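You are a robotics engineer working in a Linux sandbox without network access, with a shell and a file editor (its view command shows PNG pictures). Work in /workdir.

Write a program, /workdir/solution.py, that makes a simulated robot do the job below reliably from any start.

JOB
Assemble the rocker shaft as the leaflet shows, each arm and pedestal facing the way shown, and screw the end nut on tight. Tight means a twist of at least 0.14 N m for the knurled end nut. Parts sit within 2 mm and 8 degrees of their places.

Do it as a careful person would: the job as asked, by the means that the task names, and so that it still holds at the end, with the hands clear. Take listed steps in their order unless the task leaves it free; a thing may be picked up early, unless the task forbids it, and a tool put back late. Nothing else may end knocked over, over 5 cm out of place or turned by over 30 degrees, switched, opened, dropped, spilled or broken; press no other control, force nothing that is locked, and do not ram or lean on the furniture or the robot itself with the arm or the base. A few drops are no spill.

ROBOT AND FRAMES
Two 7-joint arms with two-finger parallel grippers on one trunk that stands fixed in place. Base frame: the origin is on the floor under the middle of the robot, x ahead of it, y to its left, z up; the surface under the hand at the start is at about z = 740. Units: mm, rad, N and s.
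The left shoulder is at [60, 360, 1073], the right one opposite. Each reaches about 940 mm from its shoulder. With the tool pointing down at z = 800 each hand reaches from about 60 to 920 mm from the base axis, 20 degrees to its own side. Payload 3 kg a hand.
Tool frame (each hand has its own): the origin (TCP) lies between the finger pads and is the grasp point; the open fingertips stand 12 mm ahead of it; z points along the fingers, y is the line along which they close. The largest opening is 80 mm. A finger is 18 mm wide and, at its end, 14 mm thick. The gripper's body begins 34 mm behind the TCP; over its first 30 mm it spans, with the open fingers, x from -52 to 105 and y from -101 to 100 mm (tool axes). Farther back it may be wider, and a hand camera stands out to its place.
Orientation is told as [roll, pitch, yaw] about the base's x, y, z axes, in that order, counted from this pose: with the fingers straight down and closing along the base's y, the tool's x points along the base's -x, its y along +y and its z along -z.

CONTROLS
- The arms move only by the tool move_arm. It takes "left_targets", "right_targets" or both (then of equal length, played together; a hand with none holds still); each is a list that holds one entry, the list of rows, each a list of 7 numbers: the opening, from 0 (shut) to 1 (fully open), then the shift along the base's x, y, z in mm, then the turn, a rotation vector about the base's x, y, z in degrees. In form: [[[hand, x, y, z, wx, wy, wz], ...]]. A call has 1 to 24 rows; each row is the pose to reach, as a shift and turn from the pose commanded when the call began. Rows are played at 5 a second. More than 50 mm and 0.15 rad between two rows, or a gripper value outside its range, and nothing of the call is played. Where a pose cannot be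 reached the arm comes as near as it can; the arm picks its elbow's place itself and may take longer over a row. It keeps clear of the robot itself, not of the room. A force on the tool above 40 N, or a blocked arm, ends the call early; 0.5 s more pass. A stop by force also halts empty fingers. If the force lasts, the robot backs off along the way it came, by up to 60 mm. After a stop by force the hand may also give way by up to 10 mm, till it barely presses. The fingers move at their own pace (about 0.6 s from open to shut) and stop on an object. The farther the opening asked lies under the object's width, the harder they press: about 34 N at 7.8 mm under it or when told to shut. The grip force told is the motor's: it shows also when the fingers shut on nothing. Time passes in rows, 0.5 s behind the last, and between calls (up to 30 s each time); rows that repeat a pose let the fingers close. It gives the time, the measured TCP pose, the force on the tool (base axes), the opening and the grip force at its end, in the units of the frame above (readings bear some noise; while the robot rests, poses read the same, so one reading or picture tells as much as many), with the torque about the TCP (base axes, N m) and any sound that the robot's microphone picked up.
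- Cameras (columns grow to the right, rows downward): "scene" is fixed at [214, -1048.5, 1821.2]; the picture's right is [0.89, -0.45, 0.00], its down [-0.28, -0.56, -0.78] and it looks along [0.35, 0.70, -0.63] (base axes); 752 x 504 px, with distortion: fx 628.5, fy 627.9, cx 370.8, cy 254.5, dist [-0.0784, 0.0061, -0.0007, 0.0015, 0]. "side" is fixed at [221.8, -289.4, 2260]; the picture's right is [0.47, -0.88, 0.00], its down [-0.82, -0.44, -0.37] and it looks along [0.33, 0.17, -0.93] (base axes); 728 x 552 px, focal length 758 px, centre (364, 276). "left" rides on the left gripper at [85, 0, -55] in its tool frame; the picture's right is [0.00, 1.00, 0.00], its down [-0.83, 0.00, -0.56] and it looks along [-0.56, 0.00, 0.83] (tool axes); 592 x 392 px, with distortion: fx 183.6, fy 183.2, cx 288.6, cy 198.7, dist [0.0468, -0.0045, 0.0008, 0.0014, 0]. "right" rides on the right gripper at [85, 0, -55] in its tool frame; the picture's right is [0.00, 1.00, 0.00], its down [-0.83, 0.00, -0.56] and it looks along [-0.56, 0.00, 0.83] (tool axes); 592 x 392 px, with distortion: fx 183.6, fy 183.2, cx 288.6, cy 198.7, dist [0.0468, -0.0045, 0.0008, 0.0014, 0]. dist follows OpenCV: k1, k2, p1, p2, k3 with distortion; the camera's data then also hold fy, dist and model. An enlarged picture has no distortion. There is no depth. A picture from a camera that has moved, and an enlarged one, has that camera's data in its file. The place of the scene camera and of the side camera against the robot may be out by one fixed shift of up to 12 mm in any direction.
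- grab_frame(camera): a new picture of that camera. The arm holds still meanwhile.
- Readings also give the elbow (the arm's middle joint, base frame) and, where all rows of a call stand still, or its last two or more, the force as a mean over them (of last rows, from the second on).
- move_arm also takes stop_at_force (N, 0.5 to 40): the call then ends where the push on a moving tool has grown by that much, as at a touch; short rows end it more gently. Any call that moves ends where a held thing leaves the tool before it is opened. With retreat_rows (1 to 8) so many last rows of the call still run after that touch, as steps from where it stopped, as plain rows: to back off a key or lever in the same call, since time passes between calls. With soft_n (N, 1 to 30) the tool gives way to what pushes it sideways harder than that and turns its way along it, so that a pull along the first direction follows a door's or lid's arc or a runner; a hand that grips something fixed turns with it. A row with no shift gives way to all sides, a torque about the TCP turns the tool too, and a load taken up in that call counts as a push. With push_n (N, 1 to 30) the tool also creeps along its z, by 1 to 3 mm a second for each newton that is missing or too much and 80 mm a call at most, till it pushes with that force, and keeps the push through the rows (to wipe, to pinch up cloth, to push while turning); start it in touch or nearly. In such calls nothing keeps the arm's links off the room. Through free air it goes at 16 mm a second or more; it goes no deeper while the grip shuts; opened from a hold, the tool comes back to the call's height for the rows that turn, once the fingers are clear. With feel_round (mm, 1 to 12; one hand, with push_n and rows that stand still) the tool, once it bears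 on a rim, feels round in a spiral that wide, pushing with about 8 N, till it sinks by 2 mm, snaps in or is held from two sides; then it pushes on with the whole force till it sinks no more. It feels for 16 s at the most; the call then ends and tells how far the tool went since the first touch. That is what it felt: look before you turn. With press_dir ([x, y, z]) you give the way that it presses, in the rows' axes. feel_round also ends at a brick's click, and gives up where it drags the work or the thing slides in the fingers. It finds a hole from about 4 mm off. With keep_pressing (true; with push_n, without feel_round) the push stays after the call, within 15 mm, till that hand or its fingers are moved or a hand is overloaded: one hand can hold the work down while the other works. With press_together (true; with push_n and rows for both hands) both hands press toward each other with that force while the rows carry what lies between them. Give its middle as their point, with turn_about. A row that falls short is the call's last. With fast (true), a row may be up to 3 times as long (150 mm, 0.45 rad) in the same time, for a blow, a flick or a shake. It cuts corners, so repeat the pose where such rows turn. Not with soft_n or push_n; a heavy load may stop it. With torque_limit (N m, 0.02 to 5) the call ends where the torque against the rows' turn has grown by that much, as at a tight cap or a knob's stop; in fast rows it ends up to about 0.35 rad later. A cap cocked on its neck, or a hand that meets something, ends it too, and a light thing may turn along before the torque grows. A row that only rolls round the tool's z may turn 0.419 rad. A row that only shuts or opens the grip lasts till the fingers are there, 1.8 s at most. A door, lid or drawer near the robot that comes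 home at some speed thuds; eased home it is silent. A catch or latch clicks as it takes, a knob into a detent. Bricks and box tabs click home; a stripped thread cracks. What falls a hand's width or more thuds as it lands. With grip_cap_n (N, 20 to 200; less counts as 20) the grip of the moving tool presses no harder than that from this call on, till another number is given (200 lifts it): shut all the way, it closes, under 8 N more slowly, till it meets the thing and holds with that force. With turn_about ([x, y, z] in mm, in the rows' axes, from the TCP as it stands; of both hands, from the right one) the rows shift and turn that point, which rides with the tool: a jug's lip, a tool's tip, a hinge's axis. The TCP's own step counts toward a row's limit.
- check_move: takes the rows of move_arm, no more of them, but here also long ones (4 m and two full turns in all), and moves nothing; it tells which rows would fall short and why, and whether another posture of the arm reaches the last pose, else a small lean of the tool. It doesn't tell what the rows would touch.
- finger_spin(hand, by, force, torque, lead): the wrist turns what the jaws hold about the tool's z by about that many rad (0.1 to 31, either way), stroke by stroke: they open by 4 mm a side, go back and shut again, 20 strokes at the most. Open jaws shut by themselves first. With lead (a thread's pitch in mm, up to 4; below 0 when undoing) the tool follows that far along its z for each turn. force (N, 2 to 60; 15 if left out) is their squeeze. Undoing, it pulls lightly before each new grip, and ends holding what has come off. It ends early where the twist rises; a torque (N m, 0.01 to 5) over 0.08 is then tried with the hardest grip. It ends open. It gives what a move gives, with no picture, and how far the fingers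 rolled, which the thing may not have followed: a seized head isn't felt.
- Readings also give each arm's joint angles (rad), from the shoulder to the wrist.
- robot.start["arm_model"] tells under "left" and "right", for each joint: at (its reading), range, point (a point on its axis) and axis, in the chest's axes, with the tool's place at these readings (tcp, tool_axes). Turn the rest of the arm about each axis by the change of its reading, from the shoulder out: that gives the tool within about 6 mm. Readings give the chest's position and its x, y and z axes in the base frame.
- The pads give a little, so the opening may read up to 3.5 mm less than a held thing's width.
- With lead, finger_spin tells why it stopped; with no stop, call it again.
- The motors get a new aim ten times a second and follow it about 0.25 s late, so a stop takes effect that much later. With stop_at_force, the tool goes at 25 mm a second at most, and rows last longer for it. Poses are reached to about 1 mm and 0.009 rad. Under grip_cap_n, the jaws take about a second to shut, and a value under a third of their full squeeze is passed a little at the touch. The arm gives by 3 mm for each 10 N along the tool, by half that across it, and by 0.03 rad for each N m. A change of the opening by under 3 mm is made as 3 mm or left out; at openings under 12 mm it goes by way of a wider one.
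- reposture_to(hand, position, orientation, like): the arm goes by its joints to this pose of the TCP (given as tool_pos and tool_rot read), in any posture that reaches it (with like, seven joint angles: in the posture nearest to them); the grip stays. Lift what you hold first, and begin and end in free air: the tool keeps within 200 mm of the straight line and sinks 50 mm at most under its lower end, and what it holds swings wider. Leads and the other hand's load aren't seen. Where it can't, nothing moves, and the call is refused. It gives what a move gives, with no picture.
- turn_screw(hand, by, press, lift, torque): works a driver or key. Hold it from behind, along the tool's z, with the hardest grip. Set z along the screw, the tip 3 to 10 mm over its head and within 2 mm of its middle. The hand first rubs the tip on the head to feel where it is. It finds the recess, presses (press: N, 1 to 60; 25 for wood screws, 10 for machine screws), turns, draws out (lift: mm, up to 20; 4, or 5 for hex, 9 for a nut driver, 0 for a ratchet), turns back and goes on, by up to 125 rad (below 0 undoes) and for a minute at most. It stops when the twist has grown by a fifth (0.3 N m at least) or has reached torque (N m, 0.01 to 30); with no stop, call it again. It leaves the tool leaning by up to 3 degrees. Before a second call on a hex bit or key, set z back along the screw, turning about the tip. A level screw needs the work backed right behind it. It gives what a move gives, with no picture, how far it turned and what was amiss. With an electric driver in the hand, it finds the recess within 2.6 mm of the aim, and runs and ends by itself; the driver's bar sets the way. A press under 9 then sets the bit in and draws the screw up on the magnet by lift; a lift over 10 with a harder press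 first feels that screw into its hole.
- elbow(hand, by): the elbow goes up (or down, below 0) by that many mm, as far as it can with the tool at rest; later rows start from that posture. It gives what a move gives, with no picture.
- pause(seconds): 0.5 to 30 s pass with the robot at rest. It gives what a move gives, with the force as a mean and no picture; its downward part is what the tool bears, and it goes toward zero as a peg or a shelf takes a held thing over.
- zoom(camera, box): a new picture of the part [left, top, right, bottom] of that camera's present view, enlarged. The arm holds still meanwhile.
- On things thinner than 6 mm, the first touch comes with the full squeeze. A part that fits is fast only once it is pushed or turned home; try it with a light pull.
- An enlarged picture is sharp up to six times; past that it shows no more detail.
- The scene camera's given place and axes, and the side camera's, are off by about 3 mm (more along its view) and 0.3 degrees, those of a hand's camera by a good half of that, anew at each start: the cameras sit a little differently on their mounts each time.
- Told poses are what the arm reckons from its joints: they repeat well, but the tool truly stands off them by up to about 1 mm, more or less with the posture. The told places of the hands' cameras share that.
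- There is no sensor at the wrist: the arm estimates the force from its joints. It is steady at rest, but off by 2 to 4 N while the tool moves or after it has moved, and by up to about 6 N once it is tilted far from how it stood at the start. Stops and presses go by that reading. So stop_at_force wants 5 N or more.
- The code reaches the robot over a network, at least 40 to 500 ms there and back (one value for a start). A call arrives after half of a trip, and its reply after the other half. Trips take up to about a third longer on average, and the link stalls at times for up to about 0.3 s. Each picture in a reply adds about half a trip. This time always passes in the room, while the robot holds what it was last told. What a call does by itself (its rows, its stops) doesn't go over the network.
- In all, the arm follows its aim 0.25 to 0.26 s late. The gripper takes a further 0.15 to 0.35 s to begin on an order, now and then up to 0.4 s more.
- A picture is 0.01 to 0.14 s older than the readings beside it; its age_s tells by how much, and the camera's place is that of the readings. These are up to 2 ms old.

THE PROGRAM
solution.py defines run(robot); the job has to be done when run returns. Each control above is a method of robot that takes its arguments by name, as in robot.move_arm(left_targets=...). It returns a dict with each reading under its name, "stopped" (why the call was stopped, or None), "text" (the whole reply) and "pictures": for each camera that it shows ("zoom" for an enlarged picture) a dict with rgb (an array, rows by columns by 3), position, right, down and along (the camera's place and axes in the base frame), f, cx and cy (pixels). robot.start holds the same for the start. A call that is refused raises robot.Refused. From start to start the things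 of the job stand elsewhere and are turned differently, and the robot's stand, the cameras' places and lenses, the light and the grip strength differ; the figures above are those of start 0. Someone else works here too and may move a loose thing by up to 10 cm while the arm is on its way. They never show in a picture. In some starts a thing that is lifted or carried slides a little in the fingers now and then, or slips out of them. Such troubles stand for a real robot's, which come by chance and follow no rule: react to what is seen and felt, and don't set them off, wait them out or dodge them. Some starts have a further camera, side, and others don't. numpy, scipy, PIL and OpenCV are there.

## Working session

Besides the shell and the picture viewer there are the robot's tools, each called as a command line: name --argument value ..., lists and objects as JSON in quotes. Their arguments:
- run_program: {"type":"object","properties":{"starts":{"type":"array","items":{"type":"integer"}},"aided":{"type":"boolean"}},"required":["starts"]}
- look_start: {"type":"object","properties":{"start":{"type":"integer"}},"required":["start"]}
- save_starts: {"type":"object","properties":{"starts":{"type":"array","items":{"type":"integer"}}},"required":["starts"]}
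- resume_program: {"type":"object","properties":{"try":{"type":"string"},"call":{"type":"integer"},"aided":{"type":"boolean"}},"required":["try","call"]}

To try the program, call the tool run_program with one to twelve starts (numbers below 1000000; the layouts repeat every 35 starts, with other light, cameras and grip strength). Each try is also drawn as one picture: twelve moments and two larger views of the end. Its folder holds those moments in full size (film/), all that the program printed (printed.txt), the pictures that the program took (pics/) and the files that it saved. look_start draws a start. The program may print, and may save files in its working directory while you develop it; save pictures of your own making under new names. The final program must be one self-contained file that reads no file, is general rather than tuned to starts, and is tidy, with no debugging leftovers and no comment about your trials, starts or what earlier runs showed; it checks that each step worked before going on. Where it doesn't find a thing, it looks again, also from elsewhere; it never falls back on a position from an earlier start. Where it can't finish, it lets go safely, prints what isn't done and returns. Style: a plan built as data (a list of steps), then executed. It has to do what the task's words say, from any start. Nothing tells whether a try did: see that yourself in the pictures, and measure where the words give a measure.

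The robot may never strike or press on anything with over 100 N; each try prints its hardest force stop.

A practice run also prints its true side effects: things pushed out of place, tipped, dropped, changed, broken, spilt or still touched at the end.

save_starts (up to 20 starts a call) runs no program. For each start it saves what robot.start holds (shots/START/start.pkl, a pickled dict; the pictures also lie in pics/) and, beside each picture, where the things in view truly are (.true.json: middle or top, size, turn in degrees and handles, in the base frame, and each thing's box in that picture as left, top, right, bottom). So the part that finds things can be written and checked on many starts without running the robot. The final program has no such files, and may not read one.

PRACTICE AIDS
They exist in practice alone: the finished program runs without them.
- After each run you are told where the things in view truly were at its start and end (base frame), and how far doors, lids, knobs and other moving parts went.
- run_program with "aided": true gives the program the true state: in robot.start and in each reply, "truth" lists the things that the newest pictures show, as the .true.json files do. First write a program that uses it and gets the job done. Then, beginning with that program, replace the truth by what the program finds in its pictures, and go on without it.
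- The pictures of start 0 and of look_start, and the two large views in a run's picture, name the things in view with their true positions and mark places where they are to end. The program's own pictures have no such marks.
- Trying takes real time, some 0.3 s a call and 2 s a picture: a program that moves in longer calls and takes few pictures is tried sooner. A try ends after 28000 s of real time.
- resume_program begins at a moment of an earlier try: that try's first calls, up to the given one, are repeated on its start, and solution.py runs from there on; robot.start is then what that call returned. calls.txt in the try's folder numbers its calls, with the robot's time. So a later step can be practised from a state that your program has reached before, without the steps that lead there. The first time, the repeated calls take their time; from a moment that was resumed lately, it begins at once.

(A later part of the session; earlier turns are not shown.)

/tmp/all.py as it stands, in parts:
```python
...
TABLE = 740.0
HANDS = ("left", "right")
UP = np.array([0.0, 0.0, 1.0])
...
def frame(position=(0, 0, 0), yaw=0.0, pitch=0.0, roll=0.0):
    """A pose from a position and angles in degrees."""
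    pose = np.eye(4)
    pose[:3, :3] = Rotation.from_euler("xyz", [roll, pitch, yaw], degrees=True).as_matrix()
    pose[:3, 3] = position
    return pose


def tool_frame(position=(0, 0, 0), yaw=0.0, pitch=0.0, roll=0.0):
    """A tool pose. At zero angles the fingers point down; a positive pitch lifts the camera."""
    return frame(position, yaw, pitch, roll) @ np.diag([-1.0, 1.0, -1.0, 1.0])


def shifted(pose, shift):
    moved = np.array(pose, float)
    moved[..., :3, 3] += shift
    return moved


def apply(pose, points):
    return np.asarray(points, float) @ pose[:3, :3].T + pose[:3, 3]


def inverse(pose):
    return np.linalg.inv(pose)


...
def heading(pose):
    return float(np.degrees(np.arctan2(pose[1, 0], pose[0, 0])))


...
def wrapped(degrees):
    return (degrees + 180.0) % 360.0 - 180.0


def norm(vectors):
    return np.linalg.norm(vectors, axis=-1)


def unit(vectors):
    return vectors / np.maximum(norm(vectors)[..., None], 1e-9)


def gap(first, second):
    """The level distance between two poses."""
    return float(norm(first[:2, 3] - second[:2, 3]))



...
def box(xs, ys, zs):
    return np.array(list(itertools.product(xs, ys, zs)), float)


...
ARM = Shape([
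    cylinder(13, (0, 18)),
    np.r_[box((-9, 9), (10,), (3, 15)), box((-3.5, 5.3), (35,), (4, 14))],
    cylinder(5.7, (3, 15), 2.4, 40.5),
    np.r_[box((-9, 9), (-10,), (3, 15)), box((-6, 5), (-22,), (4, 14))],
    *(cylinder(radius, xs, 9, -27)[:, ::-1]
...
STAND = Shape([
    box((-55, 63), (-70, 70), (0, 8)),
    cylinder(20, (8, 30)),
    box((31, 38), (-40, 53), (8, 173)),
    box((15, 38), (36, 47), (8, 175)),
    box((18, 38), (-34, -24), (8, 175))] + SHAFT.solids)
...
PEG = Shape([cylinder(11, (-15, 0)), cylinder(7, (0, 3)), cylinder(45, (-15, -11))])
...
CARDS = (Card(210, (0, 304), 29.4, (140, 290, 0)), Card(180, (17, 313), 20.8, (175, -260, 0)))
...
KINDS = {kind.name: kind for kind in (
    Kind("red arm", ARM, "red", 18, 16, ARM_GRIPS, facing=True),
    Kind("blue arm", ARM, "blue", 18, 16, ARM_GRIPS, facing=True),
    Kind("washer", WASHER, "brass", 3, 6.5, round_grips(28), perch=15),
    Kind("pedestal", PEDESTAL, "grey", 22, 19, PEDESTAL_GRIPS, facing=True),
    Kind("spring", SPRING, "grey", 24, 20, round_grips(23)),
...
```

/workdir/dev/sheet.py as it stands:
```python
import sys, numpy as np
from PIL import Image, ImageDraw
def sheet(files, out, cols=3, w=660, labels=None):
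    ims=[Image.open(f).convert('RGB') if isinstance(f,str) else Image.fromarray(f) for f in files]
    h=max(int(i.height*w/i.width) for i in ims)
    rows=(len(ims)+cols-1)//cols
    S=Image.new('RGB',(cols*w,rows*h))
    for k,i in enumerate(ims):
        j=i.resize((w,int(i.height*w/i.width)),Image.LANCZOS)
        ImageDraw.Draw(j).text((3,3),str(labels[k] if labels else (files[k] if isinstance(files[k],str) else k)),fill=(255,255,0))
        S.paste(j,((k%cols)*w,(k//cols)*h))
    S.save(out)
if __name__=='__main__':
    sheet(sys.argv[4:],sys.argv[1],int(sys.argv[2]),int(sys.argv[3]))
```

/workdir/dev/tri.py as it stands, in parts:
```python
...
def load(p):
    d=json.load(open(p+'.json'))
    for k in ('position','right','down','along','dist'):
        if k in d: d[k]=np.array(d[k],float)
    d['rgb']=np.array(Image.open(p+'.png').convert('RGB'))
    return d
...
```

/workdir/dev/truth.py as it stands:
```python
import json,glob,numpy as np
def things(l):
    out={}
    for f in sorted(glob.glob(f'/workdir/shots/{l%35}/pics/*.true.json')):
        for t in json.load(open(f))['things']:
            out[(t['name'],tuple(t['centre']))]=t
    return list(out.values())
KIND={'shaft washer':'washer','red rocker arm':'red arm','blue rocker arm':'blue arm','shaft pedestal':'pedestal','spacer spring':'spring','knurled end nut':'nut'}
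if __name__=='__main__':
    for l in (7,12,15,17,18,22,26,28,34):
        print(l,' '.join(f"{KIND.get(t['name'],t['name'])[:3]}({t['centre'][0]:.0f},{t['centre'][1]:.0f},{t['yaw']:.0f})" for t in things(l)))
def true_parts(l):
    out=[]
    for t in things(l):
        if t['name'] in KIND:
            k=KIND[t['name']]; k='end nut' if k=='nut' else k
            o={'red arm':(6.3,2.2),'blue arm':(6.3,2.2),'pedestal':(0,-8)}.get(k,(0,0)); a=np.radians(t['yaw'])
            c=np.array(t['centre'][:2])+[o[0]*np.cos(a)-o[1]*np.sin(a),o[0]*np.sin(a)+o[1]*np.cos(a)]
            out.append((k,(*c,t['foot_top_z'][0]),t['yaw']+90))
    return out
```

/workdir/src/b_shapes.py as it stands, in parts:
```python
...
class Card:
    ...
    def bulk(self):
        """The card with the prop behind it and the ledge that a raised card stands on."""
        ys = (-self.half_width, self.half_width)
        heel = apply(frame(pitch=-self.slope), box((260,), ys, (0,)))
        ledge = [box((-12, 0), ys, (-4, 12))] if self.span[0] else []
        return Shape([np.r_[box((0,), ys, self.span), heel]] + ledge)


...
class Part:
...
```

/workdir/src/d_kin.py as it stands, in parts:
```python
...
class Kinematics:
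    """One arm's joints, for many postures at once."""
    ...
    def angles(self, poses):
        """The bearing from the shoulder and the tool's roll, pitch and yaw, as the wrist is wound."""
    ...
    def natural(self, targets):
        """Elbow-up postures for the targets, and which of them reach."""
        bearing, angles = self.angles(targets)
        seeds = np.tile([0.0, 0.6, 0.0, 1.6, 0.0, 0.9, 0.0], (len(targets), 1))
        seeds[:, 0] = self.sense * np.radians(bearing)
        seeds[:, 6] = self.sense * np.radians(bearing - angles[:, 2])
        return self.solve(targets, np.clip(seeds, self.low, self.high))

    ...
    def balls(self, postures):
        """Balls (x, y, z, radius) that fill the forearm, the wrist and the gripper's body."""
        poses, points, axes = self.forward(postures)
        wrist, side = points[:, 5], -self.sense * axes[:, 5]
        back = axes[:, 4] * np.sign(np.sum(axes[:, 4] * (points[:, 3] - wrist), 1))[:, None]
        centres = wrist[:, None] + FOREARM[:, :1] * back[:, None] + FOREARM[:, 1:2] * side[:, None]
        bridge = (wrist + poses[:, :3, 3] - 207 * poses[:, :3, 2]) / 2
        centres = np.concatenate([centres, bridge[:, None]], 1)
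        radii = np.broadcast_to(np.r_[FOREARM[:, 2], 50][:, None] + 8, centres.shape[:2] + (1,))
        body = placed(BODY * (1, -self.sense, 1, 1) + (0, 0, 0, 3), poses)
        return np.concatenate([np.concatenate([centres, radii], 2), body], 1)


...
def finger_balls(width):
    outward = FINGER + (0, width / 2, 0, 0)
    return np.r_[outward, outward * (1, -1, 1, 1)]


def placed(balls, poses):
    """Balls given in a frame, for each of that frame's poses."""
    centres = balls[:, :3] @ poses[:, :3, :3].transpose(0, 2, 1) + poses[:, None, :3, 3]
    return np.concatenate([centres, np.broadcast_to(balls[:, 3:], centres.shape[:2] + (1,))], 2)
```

```bash
cd /workdir; sed -i 's/-self.sense \* axes\[:, 5\]/self.sense * axes[:, 5]/; s/BODY \* (1, -self.sense, 1, 1)/BODY * (1, self.sense, 1, 1)/' src/d_kin.py
cat > src/e_plan.py <<'E'
# ------------------------------------------------------------------------------------ planning

SAFE_Z = 995.0      # a TCP this high carries any part over the shaft
LOOK_UP = 60.0      # the last look at a part is from this far above the grasp
ROOMY = 20.0        # more clearance than this counts as the same
PITCHES = (0, -12, 15, -24, 30, 45, 58)


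class Room:
    """What the robot has to keep clear of, as boxes with rounded upright edges."""

    def __init__(self, things):
        self.boxes = []
        for shape, pose in things:
            for solid in shape.solids:
                low, high = solid.min(0), solid.max(0)
                half = (high - low) / 2
                rounding = half[0] if len(solid) > 8 and abs(half[0] - half[1]) < 0.01 else 0.0
                top = apply(pose, solid)[:, 2].max()
                self.boxes.append((pose @ frame(low + half), half - (rounding, rounding, 0), rounding, top))

    def clearance(self, balls):
        """For each set of balls, the least distance to the table or to a box."""
        bottoms = balls[..., 2] - balls[..., 3]
        least = np.minimum(np.where(bottoms < TABLE, bottoms - TABLE, ROOMY), ROOMY)
        for pose, half, rounding, top in self.boxes:
            low = bottoms < top + ROOMY
            near = balls[low]
            beyond = np.abs((near[:, :3] - pose[:3, 3]) @ pose[:3, :3]) - half
            level = np.maximum(norm(np.maximum(beyond[:, :2], 0)) - rounding, 0)
            least[low] = np.minimum(least[low], np.hypot(level, np.maximum(beyond[:, 2], 0)) - near[:, 3])
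        return least.min(-1)

    def check(self, arm, poses, width, load=None):
        """The clearance at each tool pose, below zero out of reach, and the postures there."""
        postures, reached = arm.natural(poses)
        extra = finger_balls(width) if load is None else np.r_[finger_balls(width), load]
        clearance = self.clearance(np.concatenate([arm.balls(postures), placed(extra, poses)], 1))
        return np.where(reached, clearance, -1.0), postures

    def cost(self, arm, poses, width):
        """How awkward it is to come straight down to each pose; infinite where it can't be done."""
        clearance, postures = self.check(arm, poses, width)
        above, reached = arm.natural(raised(poses, SAFE_Z))
        spare = np.minimum(np.minimum(postures, above) - arm.low, arm.high - np.maximum(postures, above))
        cost = 12 / np.maximum(clearance, 0.1) + 8 * np.maximum(0.4 - spare, 0).sum(1)
        return np.where(reached & (clearance > 1.5), cost, np.inf)

    def hides(self, eyes, target):
        """Whether something stands between each eye and the target."""
        line = target + np.linspace(0.3, 1, 12)[:, None] * (eyes - target)[:, None]
        return self.clearance(np.dstack([line, np.full(line.shape[:2], 8)])) < 0

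    def route(self, arm, start, goal, width, load=None, shaft=None):
        """Tool poses that go up, across and down to the goal, as low as is clear; or None.

        With the shaft's pose given, a load stays low until it is near the shaft.
        """
        ways = [[raised(start, z), raised(goal, z)] for z in (0, 900, SAFE_Z, 1040, 1090)]
        if shaft is not None and gap(start, shaft) > 190:
            sides = unit((start - shaft)[:3, 3] * (1, 1, 0)), (-1, 0, 0)
            feet = [shifted(goal, 150 * np.array(side) - (0, 0, goal[2, 3])) for side in sides]
            ways = [[raised(start, z), raised(foot, z), raised(foot, goal[2, 3]), goal]
                    for z in (800, 860) for foot in feet] + ways[2:]
        step = 45 if load is None else 30
        for stops in ways:
            across = [pose for ends in zip(stops, stops[1:]) if not np.allclose(ends[0][:2], ends[1][:2])
                      for pose in arm.line(*ends, 15)]
            if not across or self.check(arm, np.array([stops[0], *across]), width, load)[0].min() > 10:
                stops = [start, *stops, goal]
                return np.concatenate([arm.line(*ends, step) for ends in zip(stops, stops[1:])])
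        return None


def raised(poses, z):
    """The poses, lifted to at least that height."""
    higher = np.array(poses)
    higher[..., 2, 3] = np.maximum(higher[..., 2, 3], z)
    return higher


def load_balls(part):
    """Balls that mark out a held part, whose pose is given in the tool frame."""
    points = np.vstack([solid[::max(1, len(solid) // 8)] for solid in part.kind.shape.solids])
    return np.c_[apply(part.pose, points), np.full(len(points), 2)]


@dataclass
class Transfer:
    """A way to take a part and put it somewhere."""

    cost: float
    hand: "Hand"
    part: Part
    grasp: np.ndarray       # the tool's pose at the grasp
    width: float            # the part's width between the pads
    opening: float          # the jaws' opening on the way down
    target: np.ndarray      # the part's pose when it is let go


def grasps(part, pitch):
    """The tool poses at this pitch for each way to grip the part, and the part's widths there."""
    tip = 12 * np.cos(np.radians(pitch)) + 9 * abs(np.sin(np.radians(pitch)))
    z = max(part.pose[2, 3] + part.kind.hold, TABLE + 4 + tip)
    poses = [tool_frame((*apply(part.pose, (x, 0, 0))[:2], z), heading(part.pose) + turn, pitch)
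             for turn, x, _ in part.kind.grips]
    return np.array(poses), np.array([width for _, _, width in part.kind.grips])


def transfers(room, hand, part, targets, bias):
    """The ways in which a hand can bring a part to one of the targets, each with a cost added."""
    for pitch in PITCHES:
        poses, widths = grasps(part, pitch)
        costs, openings = np.full(len(poses), np.inf), widths + 16.0
        for width, spare, extra in itertools.product(set(widths), (16, 8), (0,)):
            chosen = np.flatnonzero(widths == width)
            cost = room.cost(hand.arm, poses[chosen], width + spare) + (16 - spare) / 4
            better = chosen[cost < costs[chosen]]
            openings[better], costs[chosen] = width + spare, np.minimum(cost, costs[chosen])
        eyes = (shifted(poses, LOOK_UP * UP) @ hand.mount)[:, :3, 3]
        costs += 6 * room.hides(eyes, part.pose[:3, 3] + 12 * UP) + abs(pitch) / 8 + hand.effort(poses)
        costs += widths / 20 + [abs(wrapped(4 * turn)) / 40 * part.kind.facing for turn, _, _ in part.kind.grips]
        for index in np.argsort(costs)[:4 if part.kind.facing else 1]:
            if np.isfinite(costs[index]):
                drops = targets @ inverse(part.pose) @ poses[index]
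                ends = room.cost(hand.arm, drops, widths[index] + 5) + bias
                ends += np.abs(hand.arm.angles(drops)[1][:, 2]) / 150
                if np.isfinite(ends.min()):
                    yield Transfer(costs[index] + ends.min(), hand, part, poses[index], widths[index],
                                   openings[index], targets[ends.argmin()])
E
sed -i 's/for width, spare, extra in itertools.product(set(widths), (16, 8), (0,)):/for width, spare in itertools.product(set(widths), (16, 8)):/' src/e_plan.py
cat > dev/t4.py <<'E'
from lib import *
import truth
from types import SimpleNamespace as NS
M=np.eye(4); M[:3]=np.transpose([[0,1,0],[-.8272,0,-.5619],[-.5619,0,.8272],[85,0,-55]])
ST=[(770,-80),(770,-80),(720,-30),(770,-30),(670,20),(670,70),(720,20),(670,20),(670,120),(670,-80),(720,-30),(670,70),(670,120),(670,-180),(670,20),(670,-80),(670,70),(670,-30),(670,20),(670,120),(670,-80),(670,-80),(720,70),(720,120),(720,70),(720,-30),(670,-80),(720,-30),(670,-80),(670,120),(720,-30),(670,70),(670,120),(670,70),(720,20)]
for l in map(int,sys.argv[1:]):
    st=pickle.load(open(f'shots/{l}/start.pkl','rb'))
    H=[NS(name=h,arm=Kinematics(st['arm_model'][h],frame(st['chest position'])),mount=M,effort=lambda p:0) for h in HANDS]
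    stand=frame((*ST[l],740)); P=[Part(KINDS[k],frame(c,y)) for k,c,y in truth.true_parts(l)]
    lx=max(ST[l][0]+95,max([p.pose[0,3]+45 for p in P if p.pose[1,3]>ST[l][1]+60]+[0]))
    cards=[(CARDS[0].bulk(),frame((max(lx,ST[l][0]+125),ST[l][1]+290,740),0,29.4)),(CARDS[1].bulk(),frame((ST[l][0]+178,ST[l][1]-265,740),0,20.8))]
    stack=[(ARM,stand@frame((0,0,z))) for z in (37,77,125)]
    room=Room([(STAND,stand)]+cards+stack+[(p.kind.shape,p.pose) for p in P]+[(PEG,p.pose) for p in P if p.kind.perch])
    t=time.time(); out=[]
    for p in P:
        T=np.array([stand@frame((0,0,173 if p.kind.name!='end nut' else 195),y) for y in ([0] if p.kind.facing else range(0,360,30))])
        opts=[x for h in H for x in transfers(room,h,p,T,0)]
        tag='D'
        if not opts:
            T=np.array([frame((480,0,800),y) for y in range(0,360,30)]); tag='R'
            opts=[x for h in H for x in transfers(room,h,p,T,0)]
        if not opts: out.append(f'NONE:{p.kind.name}{p.pose[:2,3].round()}{heading(p.pose):.0f}'); continue
        b=min(opts,key=lambda x:x.cost); a=b.hand.arm.angles(b.grasp[None])[1][0]
        if tag=='R' or b.cost>7: out.append(f'{tag}:{p.kind.name}/{b.hand.name[0]}{a[1]:.0f}/{b.cost:.0f}')
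    print(l,' '.join(out),round(time.time()-t))
E
(OMP_NUM_THREADS=1 python3 dev/t4.py $(seq 0 17) > /tmp/a.txt &  OMP_NUM_THREADS=1 python3 dev/t4.py $(seq 18 34) > /tmp/b.txt; wait); cat /tmp/a.txt /tmp/b.txt
```

```text
0 D:red arm/r-12/10 D:blue arm/l-24/11 R:blue arm/l15/11 NONE:end nut[ 914. -177.]-130 17
1 D:red arm/l30/12 D:pedestal/l-24/9 D:spring/l-24/8 D:blue arm/r0/8 D:red arm/l-24/10 16
2 D:red arm/l-24/12 NONE:pedestal[ 863. -130.]157 D:red arm/l0/9 16
3 D:red arm/r15/9 D:pedestal/l15/7 NONE:spring[852. -80.]-85 D:blue arm/l-12/12 16
4 NONE:blue arm[836. -38.]123 15
5 D:red arm/l0/9 NONE:pedestal[824. 107.]-19 NONE:pedestal[749.  95.]65 17
6 D:blue arm/l15/9 NONE:end nut[824. -24.]-105 17
7 D:pedestal/l0/8 16
8 NONE:blue arm[850.  86.]-80 16
9 NONE:spring[788. -89.]-91 NONE:pedestal[855. -74.]-5 D:red arm/r0/8 18
10 D:blue arm/r15/10 D:blue arm/l0/9 NONE:pedestal[871. -85.]92 16
11 D:blue arm/l15/9 NONE:spring[835.   1.]-47 D:red arm/l15/8 18
12 NONE:pedestal[783. 115.]-157 D:blue arm/l0/8 D:red arm/l45/13 17
13 D:pedestal/l15/12 NONE:blue arm[ 859. -146.]50 D:spring/r-24/12 D:blue arm/l-12/8 16
14 NONE:red arm[792. -55.]-87 16
15 D:washer/r-12/7 D:red arm/r0/7 16
16 NONE:pedestal[838. 119.]46 NONE:end nut[795.  35.]-61 16
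17 D:blue arm/r45/13 15
18 D:red arm/l0/8 16
19 NONE:blue arm[838.  80.]-109 16
20 D:red arm/r15/8 NONE:pedestal[802. -29.]-117 D:washer/r-12/7 16
21 D:blue arm/r0/8 NONE:pedestal[ 830. -122.]84 16
22 D:washer/r-12/7 D:red arm/l15/8 D:pedestal/l15/8 D:blue arm/l0/8 D:washer/r-12/7 14
23 D:washer/r-12/8 NONE:pedestal[844. 141.]50 D:washer/l-12/7 D:washer/l-12/7 16
24 D:washer/r0/7 NONE:pedestal[886.  30.]109 D:washer/r-12/8 D:blue arm/l0/8 16
25 D:blue arm/l0/8 NONE:pedestal[892. -36.]-107 16
26 D:red arm/l0/8 D:blue arm/l0/7 NONE:end nut[785. -25.]-157 17
27 NONE:red arm[835. -83.]-106 D:blue arm/l0/11 15
28 D:red arm/l15/9 16
29 D:washer/r-12/7 D:blue arm/l0/8 NONE:red arm[813. 134.]-89 16
30 NONE:red arm[819.  98.]4 NONE:pedestal[828.  12.]-92 NONE:end nut[ 835. -109.]-80 18
31 NONE:pedestal[827.  67.]161 D:blue arm/l0/7 D:pedestal/l-12/10 16
32 D:washer/r-12/7 NONE:pedestal[777. 203.]115 D:blue arm/l15/8 D:washer/r-12/7 NONE:red arm[861.  79.]89 16
33 NONE:blue arm[794.  63.]-96 15
34 D:washer/r-12/7 16
```

```bash
cd /workdir; ls; wc -l src/*.py dev/*.py; cat src/a_base.py src/b_shapes.py
```

```text
dev
pics
runs
shots
solution.py
src
start0
   87 src/a_base.py
  138 src/b_shapes.py
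  263 src/c_vision.py
  128 src/d_kin.py
  130 src/e_plan.py
   42 dev/base.py
   27 dev/e1.py
   35 dev/e2.py
   30 dev/e3.py
   34 dev/e4.py
   15 dev/e5.py
   58 dev/e6.py
   30 dev/lib.py
   14 dev/sheet.py
   19 dev/stands.py
   22 dev/surv.py
   22 dev/t1.py
    4 dev/t2.py
   20 dev/t3.py
   25 dev/t4.py
   36 dev/t_kin.py
   20 dev/tri.py
   20 dev/truth.py
 1219 total
"""Assembles the rocker shaft: finds each part, threads it on the shaft and screws the nut on.

Lengths are in mm and poses are 4 x 4 matrices in the base frame. A part's own frame has its
origin in the middle of the bore's lower end and z along the bore; on the shaft its x points
at the guide and its y to the left.
"""
import heapq
import itertools
from dataclasses import dataclass, field

import cv2
import numpy as np
from scipy.spatial.transform import Rotation

TABLE = 740.0
HANDS = ("left", "right")
UP = np.array([0.0, 0.0, 1.0])


# ------------------------------------------------------------------------------------ geometry

def frame(position=(0, 0, 0), yaw=0.0, pitch=0.0, roll=0.0):
    """A pose from a position and angles in degrees."""
    pose = np.eye(4)
    pose[:3, :3] = Rotation.from_euler("xyz", [roll, pitch, yaw], degrees=True).as_matrix()
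    pose[:3, 3] = position
    return pose


def tool_frame(position=(0, 0, 0), yaw=0.0, pitch=0.0, roll=0.0):
    """A tool pose. At zero angles the fingers point down; a positive pitch lifts the camera."""
    return frame(position, yaw, pitch, roll) @ np.diag([-1.0, 1.0, -1.0, 1.0])


def shifted(pose, shift):
    moved = np.array(pose, float)
    moved[..., :3, 3] += shift
    return moved


def apply(pose, points):
    return np.asarray(points, float) @ pose[:3, :3].T + pose[:3, 3]


def inverse(pose):
    return np.linalg.inv(pose)


def nudged(pose, step):
    """The pose after a shift and a turn (a rotation vector in rad), both in its own axes."""
    delta = np.eye(4)
    delta[:3, :3] = Rotation.from_rotvec(step[3:]).as_matrix()
    delta[:3, 3] = step[:3]
    return pose @ delta


def difference(start, end):
    """The step that nudges one pose onto another."""
    delta = inverse(start) @ end
    return np.r_[delta[:3, 3], Rotation.from_matrix(delta[:3, :3]).as_rotvec()]


def heading(pose):
    return float(np.degrees(np.arctan2(pose[1, 0], pose[0, 0])))


def lean(pose):
    """The angle in degrees between a pose's z and the vertical, either way up."""
    return float(np.degrees(np.arccos(min(1.0, abs(pose[2, 2])))))


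def wrapped(degrees):
    return (degrees + 180.0) % 360.0 - 180.0


def norm(vectors):
    return np.linalg.norm(vectors, axis=-1)


def unit(vectors):
    return vectors / np.maximum(norm(vectors)[..., None], 1e-9)


def gap(first, second):
    """The level distance between two poses."""
    return float(norm(first[:2, 3] - second[:2, 3]))

# -------------------------------------------------------------------------------------- shapes

@dataclass(eq=False)
class Shape:
    """Convex solids, given by their corners, and the edges drawn on their faces."""

    solids: list
    rims: list = field(default_factory=list)


def box(xs, ys, zs):
    return np.array(list(itertools.product(xs, ys, zs)), float)


def circle(radius, z, x=0.0, y=0.0):
    angles = np.linspace(0, 2 * np.pi, 32, endpoint=False)
    return np.c_[x + radius * np.cos(angles), y + radius * np.sin(angles), np.full(32, z)]


def cylinder(radius, zs, x=0.0, y=0.0):
    return np.vstack([circle(radius, z, x, y) for z in zs])


def end_rims(height, *radii):
    """Circles on both ends of a part, each with the way that it faces."""
    return [(circle(radius, z), way * UP) for radius in radii for z, way in ((0, -1), (height, 1))]


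ARM = Shape([
    cylinder(13, (0, 18)),
    np.r_[box((-9, 9), (10,), (3, 15)), box((-3.5, 5.3), (35,), (4, 14))],
    cylinder(5.7, (3, 15), 2.4, 40.5),
    np.r_[box((-9, 9), (-10,), (3, 15)), box((-6, 5), (-22,), (4, 14))],
    *(cylinder(radius, xs, 9, -27)[:, ::-1]
      for radius, xs in ((6.5, (-7, 5)), (5.4, (-11.5, -7)), (2.9, (-17.5, 12.2))))],
    end_rims(18, 8.35, 11.7))
PEDESTAL = Shape([
    cylinder(14, (0, 22)),
    box((0, 22), (-12, 12), (1, 21)),
    box((21.3, 30), (-21, 21), (0, 22))], end_rims(22, 8.3))
WASHER = Shape([cylinder(14, (0, 3))], end_rims(3, 8.4))
SPRING = Shape([np.r_[cylinder(11.4, (1.8, 22.2)), cylinder(10.3, (0.3, 23.7))]],
               [(circle(8.9, z), way * UP) for z, way in ((1.5, -1), (22.5, 1))])
NUT = Shape([cylinder(12.8, (0, 14.5)), np.r_[cylinder(11.8, (14.5, 16.5)), circle(10.3, 18)]])

# The stand's frame is on the table, under the shaft.
SHOULDER, TIP = 186.0, 202.0
SHAFT = Shape([
    cylinder(8, (34, SHOULDER)),
    np.r_[circle(8, SHOULDER), circle(5, SHOULDER + 3)],
    np.r_[cylinder(5, (SHOULDER, TIP - 2)), circle(3.3, TIP)]])
STAND = Shape([
    box((-55, 63), (-70, 70), (0, 8)),
    cylinder(20, (8, 30)),
    box((31, 38), (-40, 53), (8, 173)),
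    box((15, 38), (36, 47), (8, 175)),
    box((18, 38), (-34, -24), (8, 175))] + SHAFT.solids)


# A peg of the washers' rack with its share of the board, from the washer on it.
PEG = Shape([cylinder(11, (-15, 0)), cylinder(7, (0, 3)), cylinder(45, (-15, -11))])


@dataclass
class Card:
    """A leaning card. Its frame leans with it and starts where its face would meet the table."""

    half_width: float
    span: tuple     # where its face begins and ends
    slope: float    # in degrees from the vertical
    place: tuple    # about where it stands from the shaft

    def foot(self):
        return Shape([box((0, 1), (-self.half_width, self.half_width), self.span[0] + np.array([0, 40]))])

    def bulk(self):
        """The card with the prop behind it and the ledge that a raised card stands on."""
        ys = (-self.half_width, self.half_width)
        heel = apply(frame(pitch=-self.slope), box((260,), ys, (0,)))
        ledge = [box((-12, 0), ys, (-4, 12))] if self.span[0] else []
        return Shape([np.r_[box((0,), ys, self.span), heel]] + ledge)


CARDS = (Card(210, (0, 304), 29.4, (140, 290, 0)), Card(180, (17, 313), 20.8, (175, -260, 0)))

# The edges of the black pads' sides that face the camera, in the tool frame, with the jaws open.
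PADS = Shape([], [(box((9,), way * np.array(ys), zs), np.array([1.0, 0.0, 0.0])) for way in (-1, 1)
                  for ys, zs in (((40, 49), (9,)), ((42, 49), (-6.2,)), ((49.3,), (-5, 8)))])


def gripper(width):
    """What the hand's camera sees of the gripper, in the tool frame."""
    solids = [box((-25, 25), (-105, 105), (-60, -34))]
    for way in (-1, 1):
        inner, outer = way * width / 2, way * (width / 2 + 14.2)
        solids.append(box((-9, 9), (inner, outer), (-6.2, 9)))
        solids.append(np.r_[box((-9, 9), (inner + way * 6, outer + way * 2), (-6,)),
                            box((-11, 11), (inner + way * 6, outer + way * 14), (-36,))])
    return Shape(solids)


@dataclass(eq=False)
class Kind:
    """A kind of part."""

    name: str
    shape: Shape
    colour: str
    height: float
    hold: float             # how far above its lower end the TCP takes it
    grips: list             # ways to grip it: the jaws' turn, their middle's x, and its width there
    facing: bool = False    # whether its turn on the shaft matters
    perch: float = 0.0      # how high above the table it is kept

    def rests(self):
        """The ways that it can lie, as poses over a point of the table."""
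        return [frame((0, 0, z)) for z in sorted({self.perch, 0.0}, reverse=True)]


def round_grips(width):
    return [(turn, 0, width) for turn in range(0, 360, 15)]


ARM_GRIPS = [(side + skew, 0, 26) for side in (-90, 90) for skew in (0, -15, 15)]
PEDESTAL_GRIPS = [(side + skew, 0, 28) for side in (0, 180) for skew in (0, -8, 8)] + [(-90, 8, 44), (90, 8, 44)]
KINDS = {kind.name: kind for kind in (
    Kind("red arm", ARM, "red", 18, 16, ARM_GRIPS, facing=True),
    Kind("blue arm", ARM, "blue", 18, 16, ARM_GRIPS, facing=True),
    Kind("washer", WASHER, "brass", 3, 6.5, round_grips(28), perch=15),
    Kind("pedestal", PEDESTAL, "grey", 22, 19, PEDESTAL_GRIPS, facing=True),
    Kind("spring", SPRING, "grey", 24, 20, round_grips(23)),
    Kind("end nut", NUT, "grey", 18, 18, round_grips(26)))}


@dataclass(eq=False)
class Part:
    kind: Kind
    pose: np.ndarray
```

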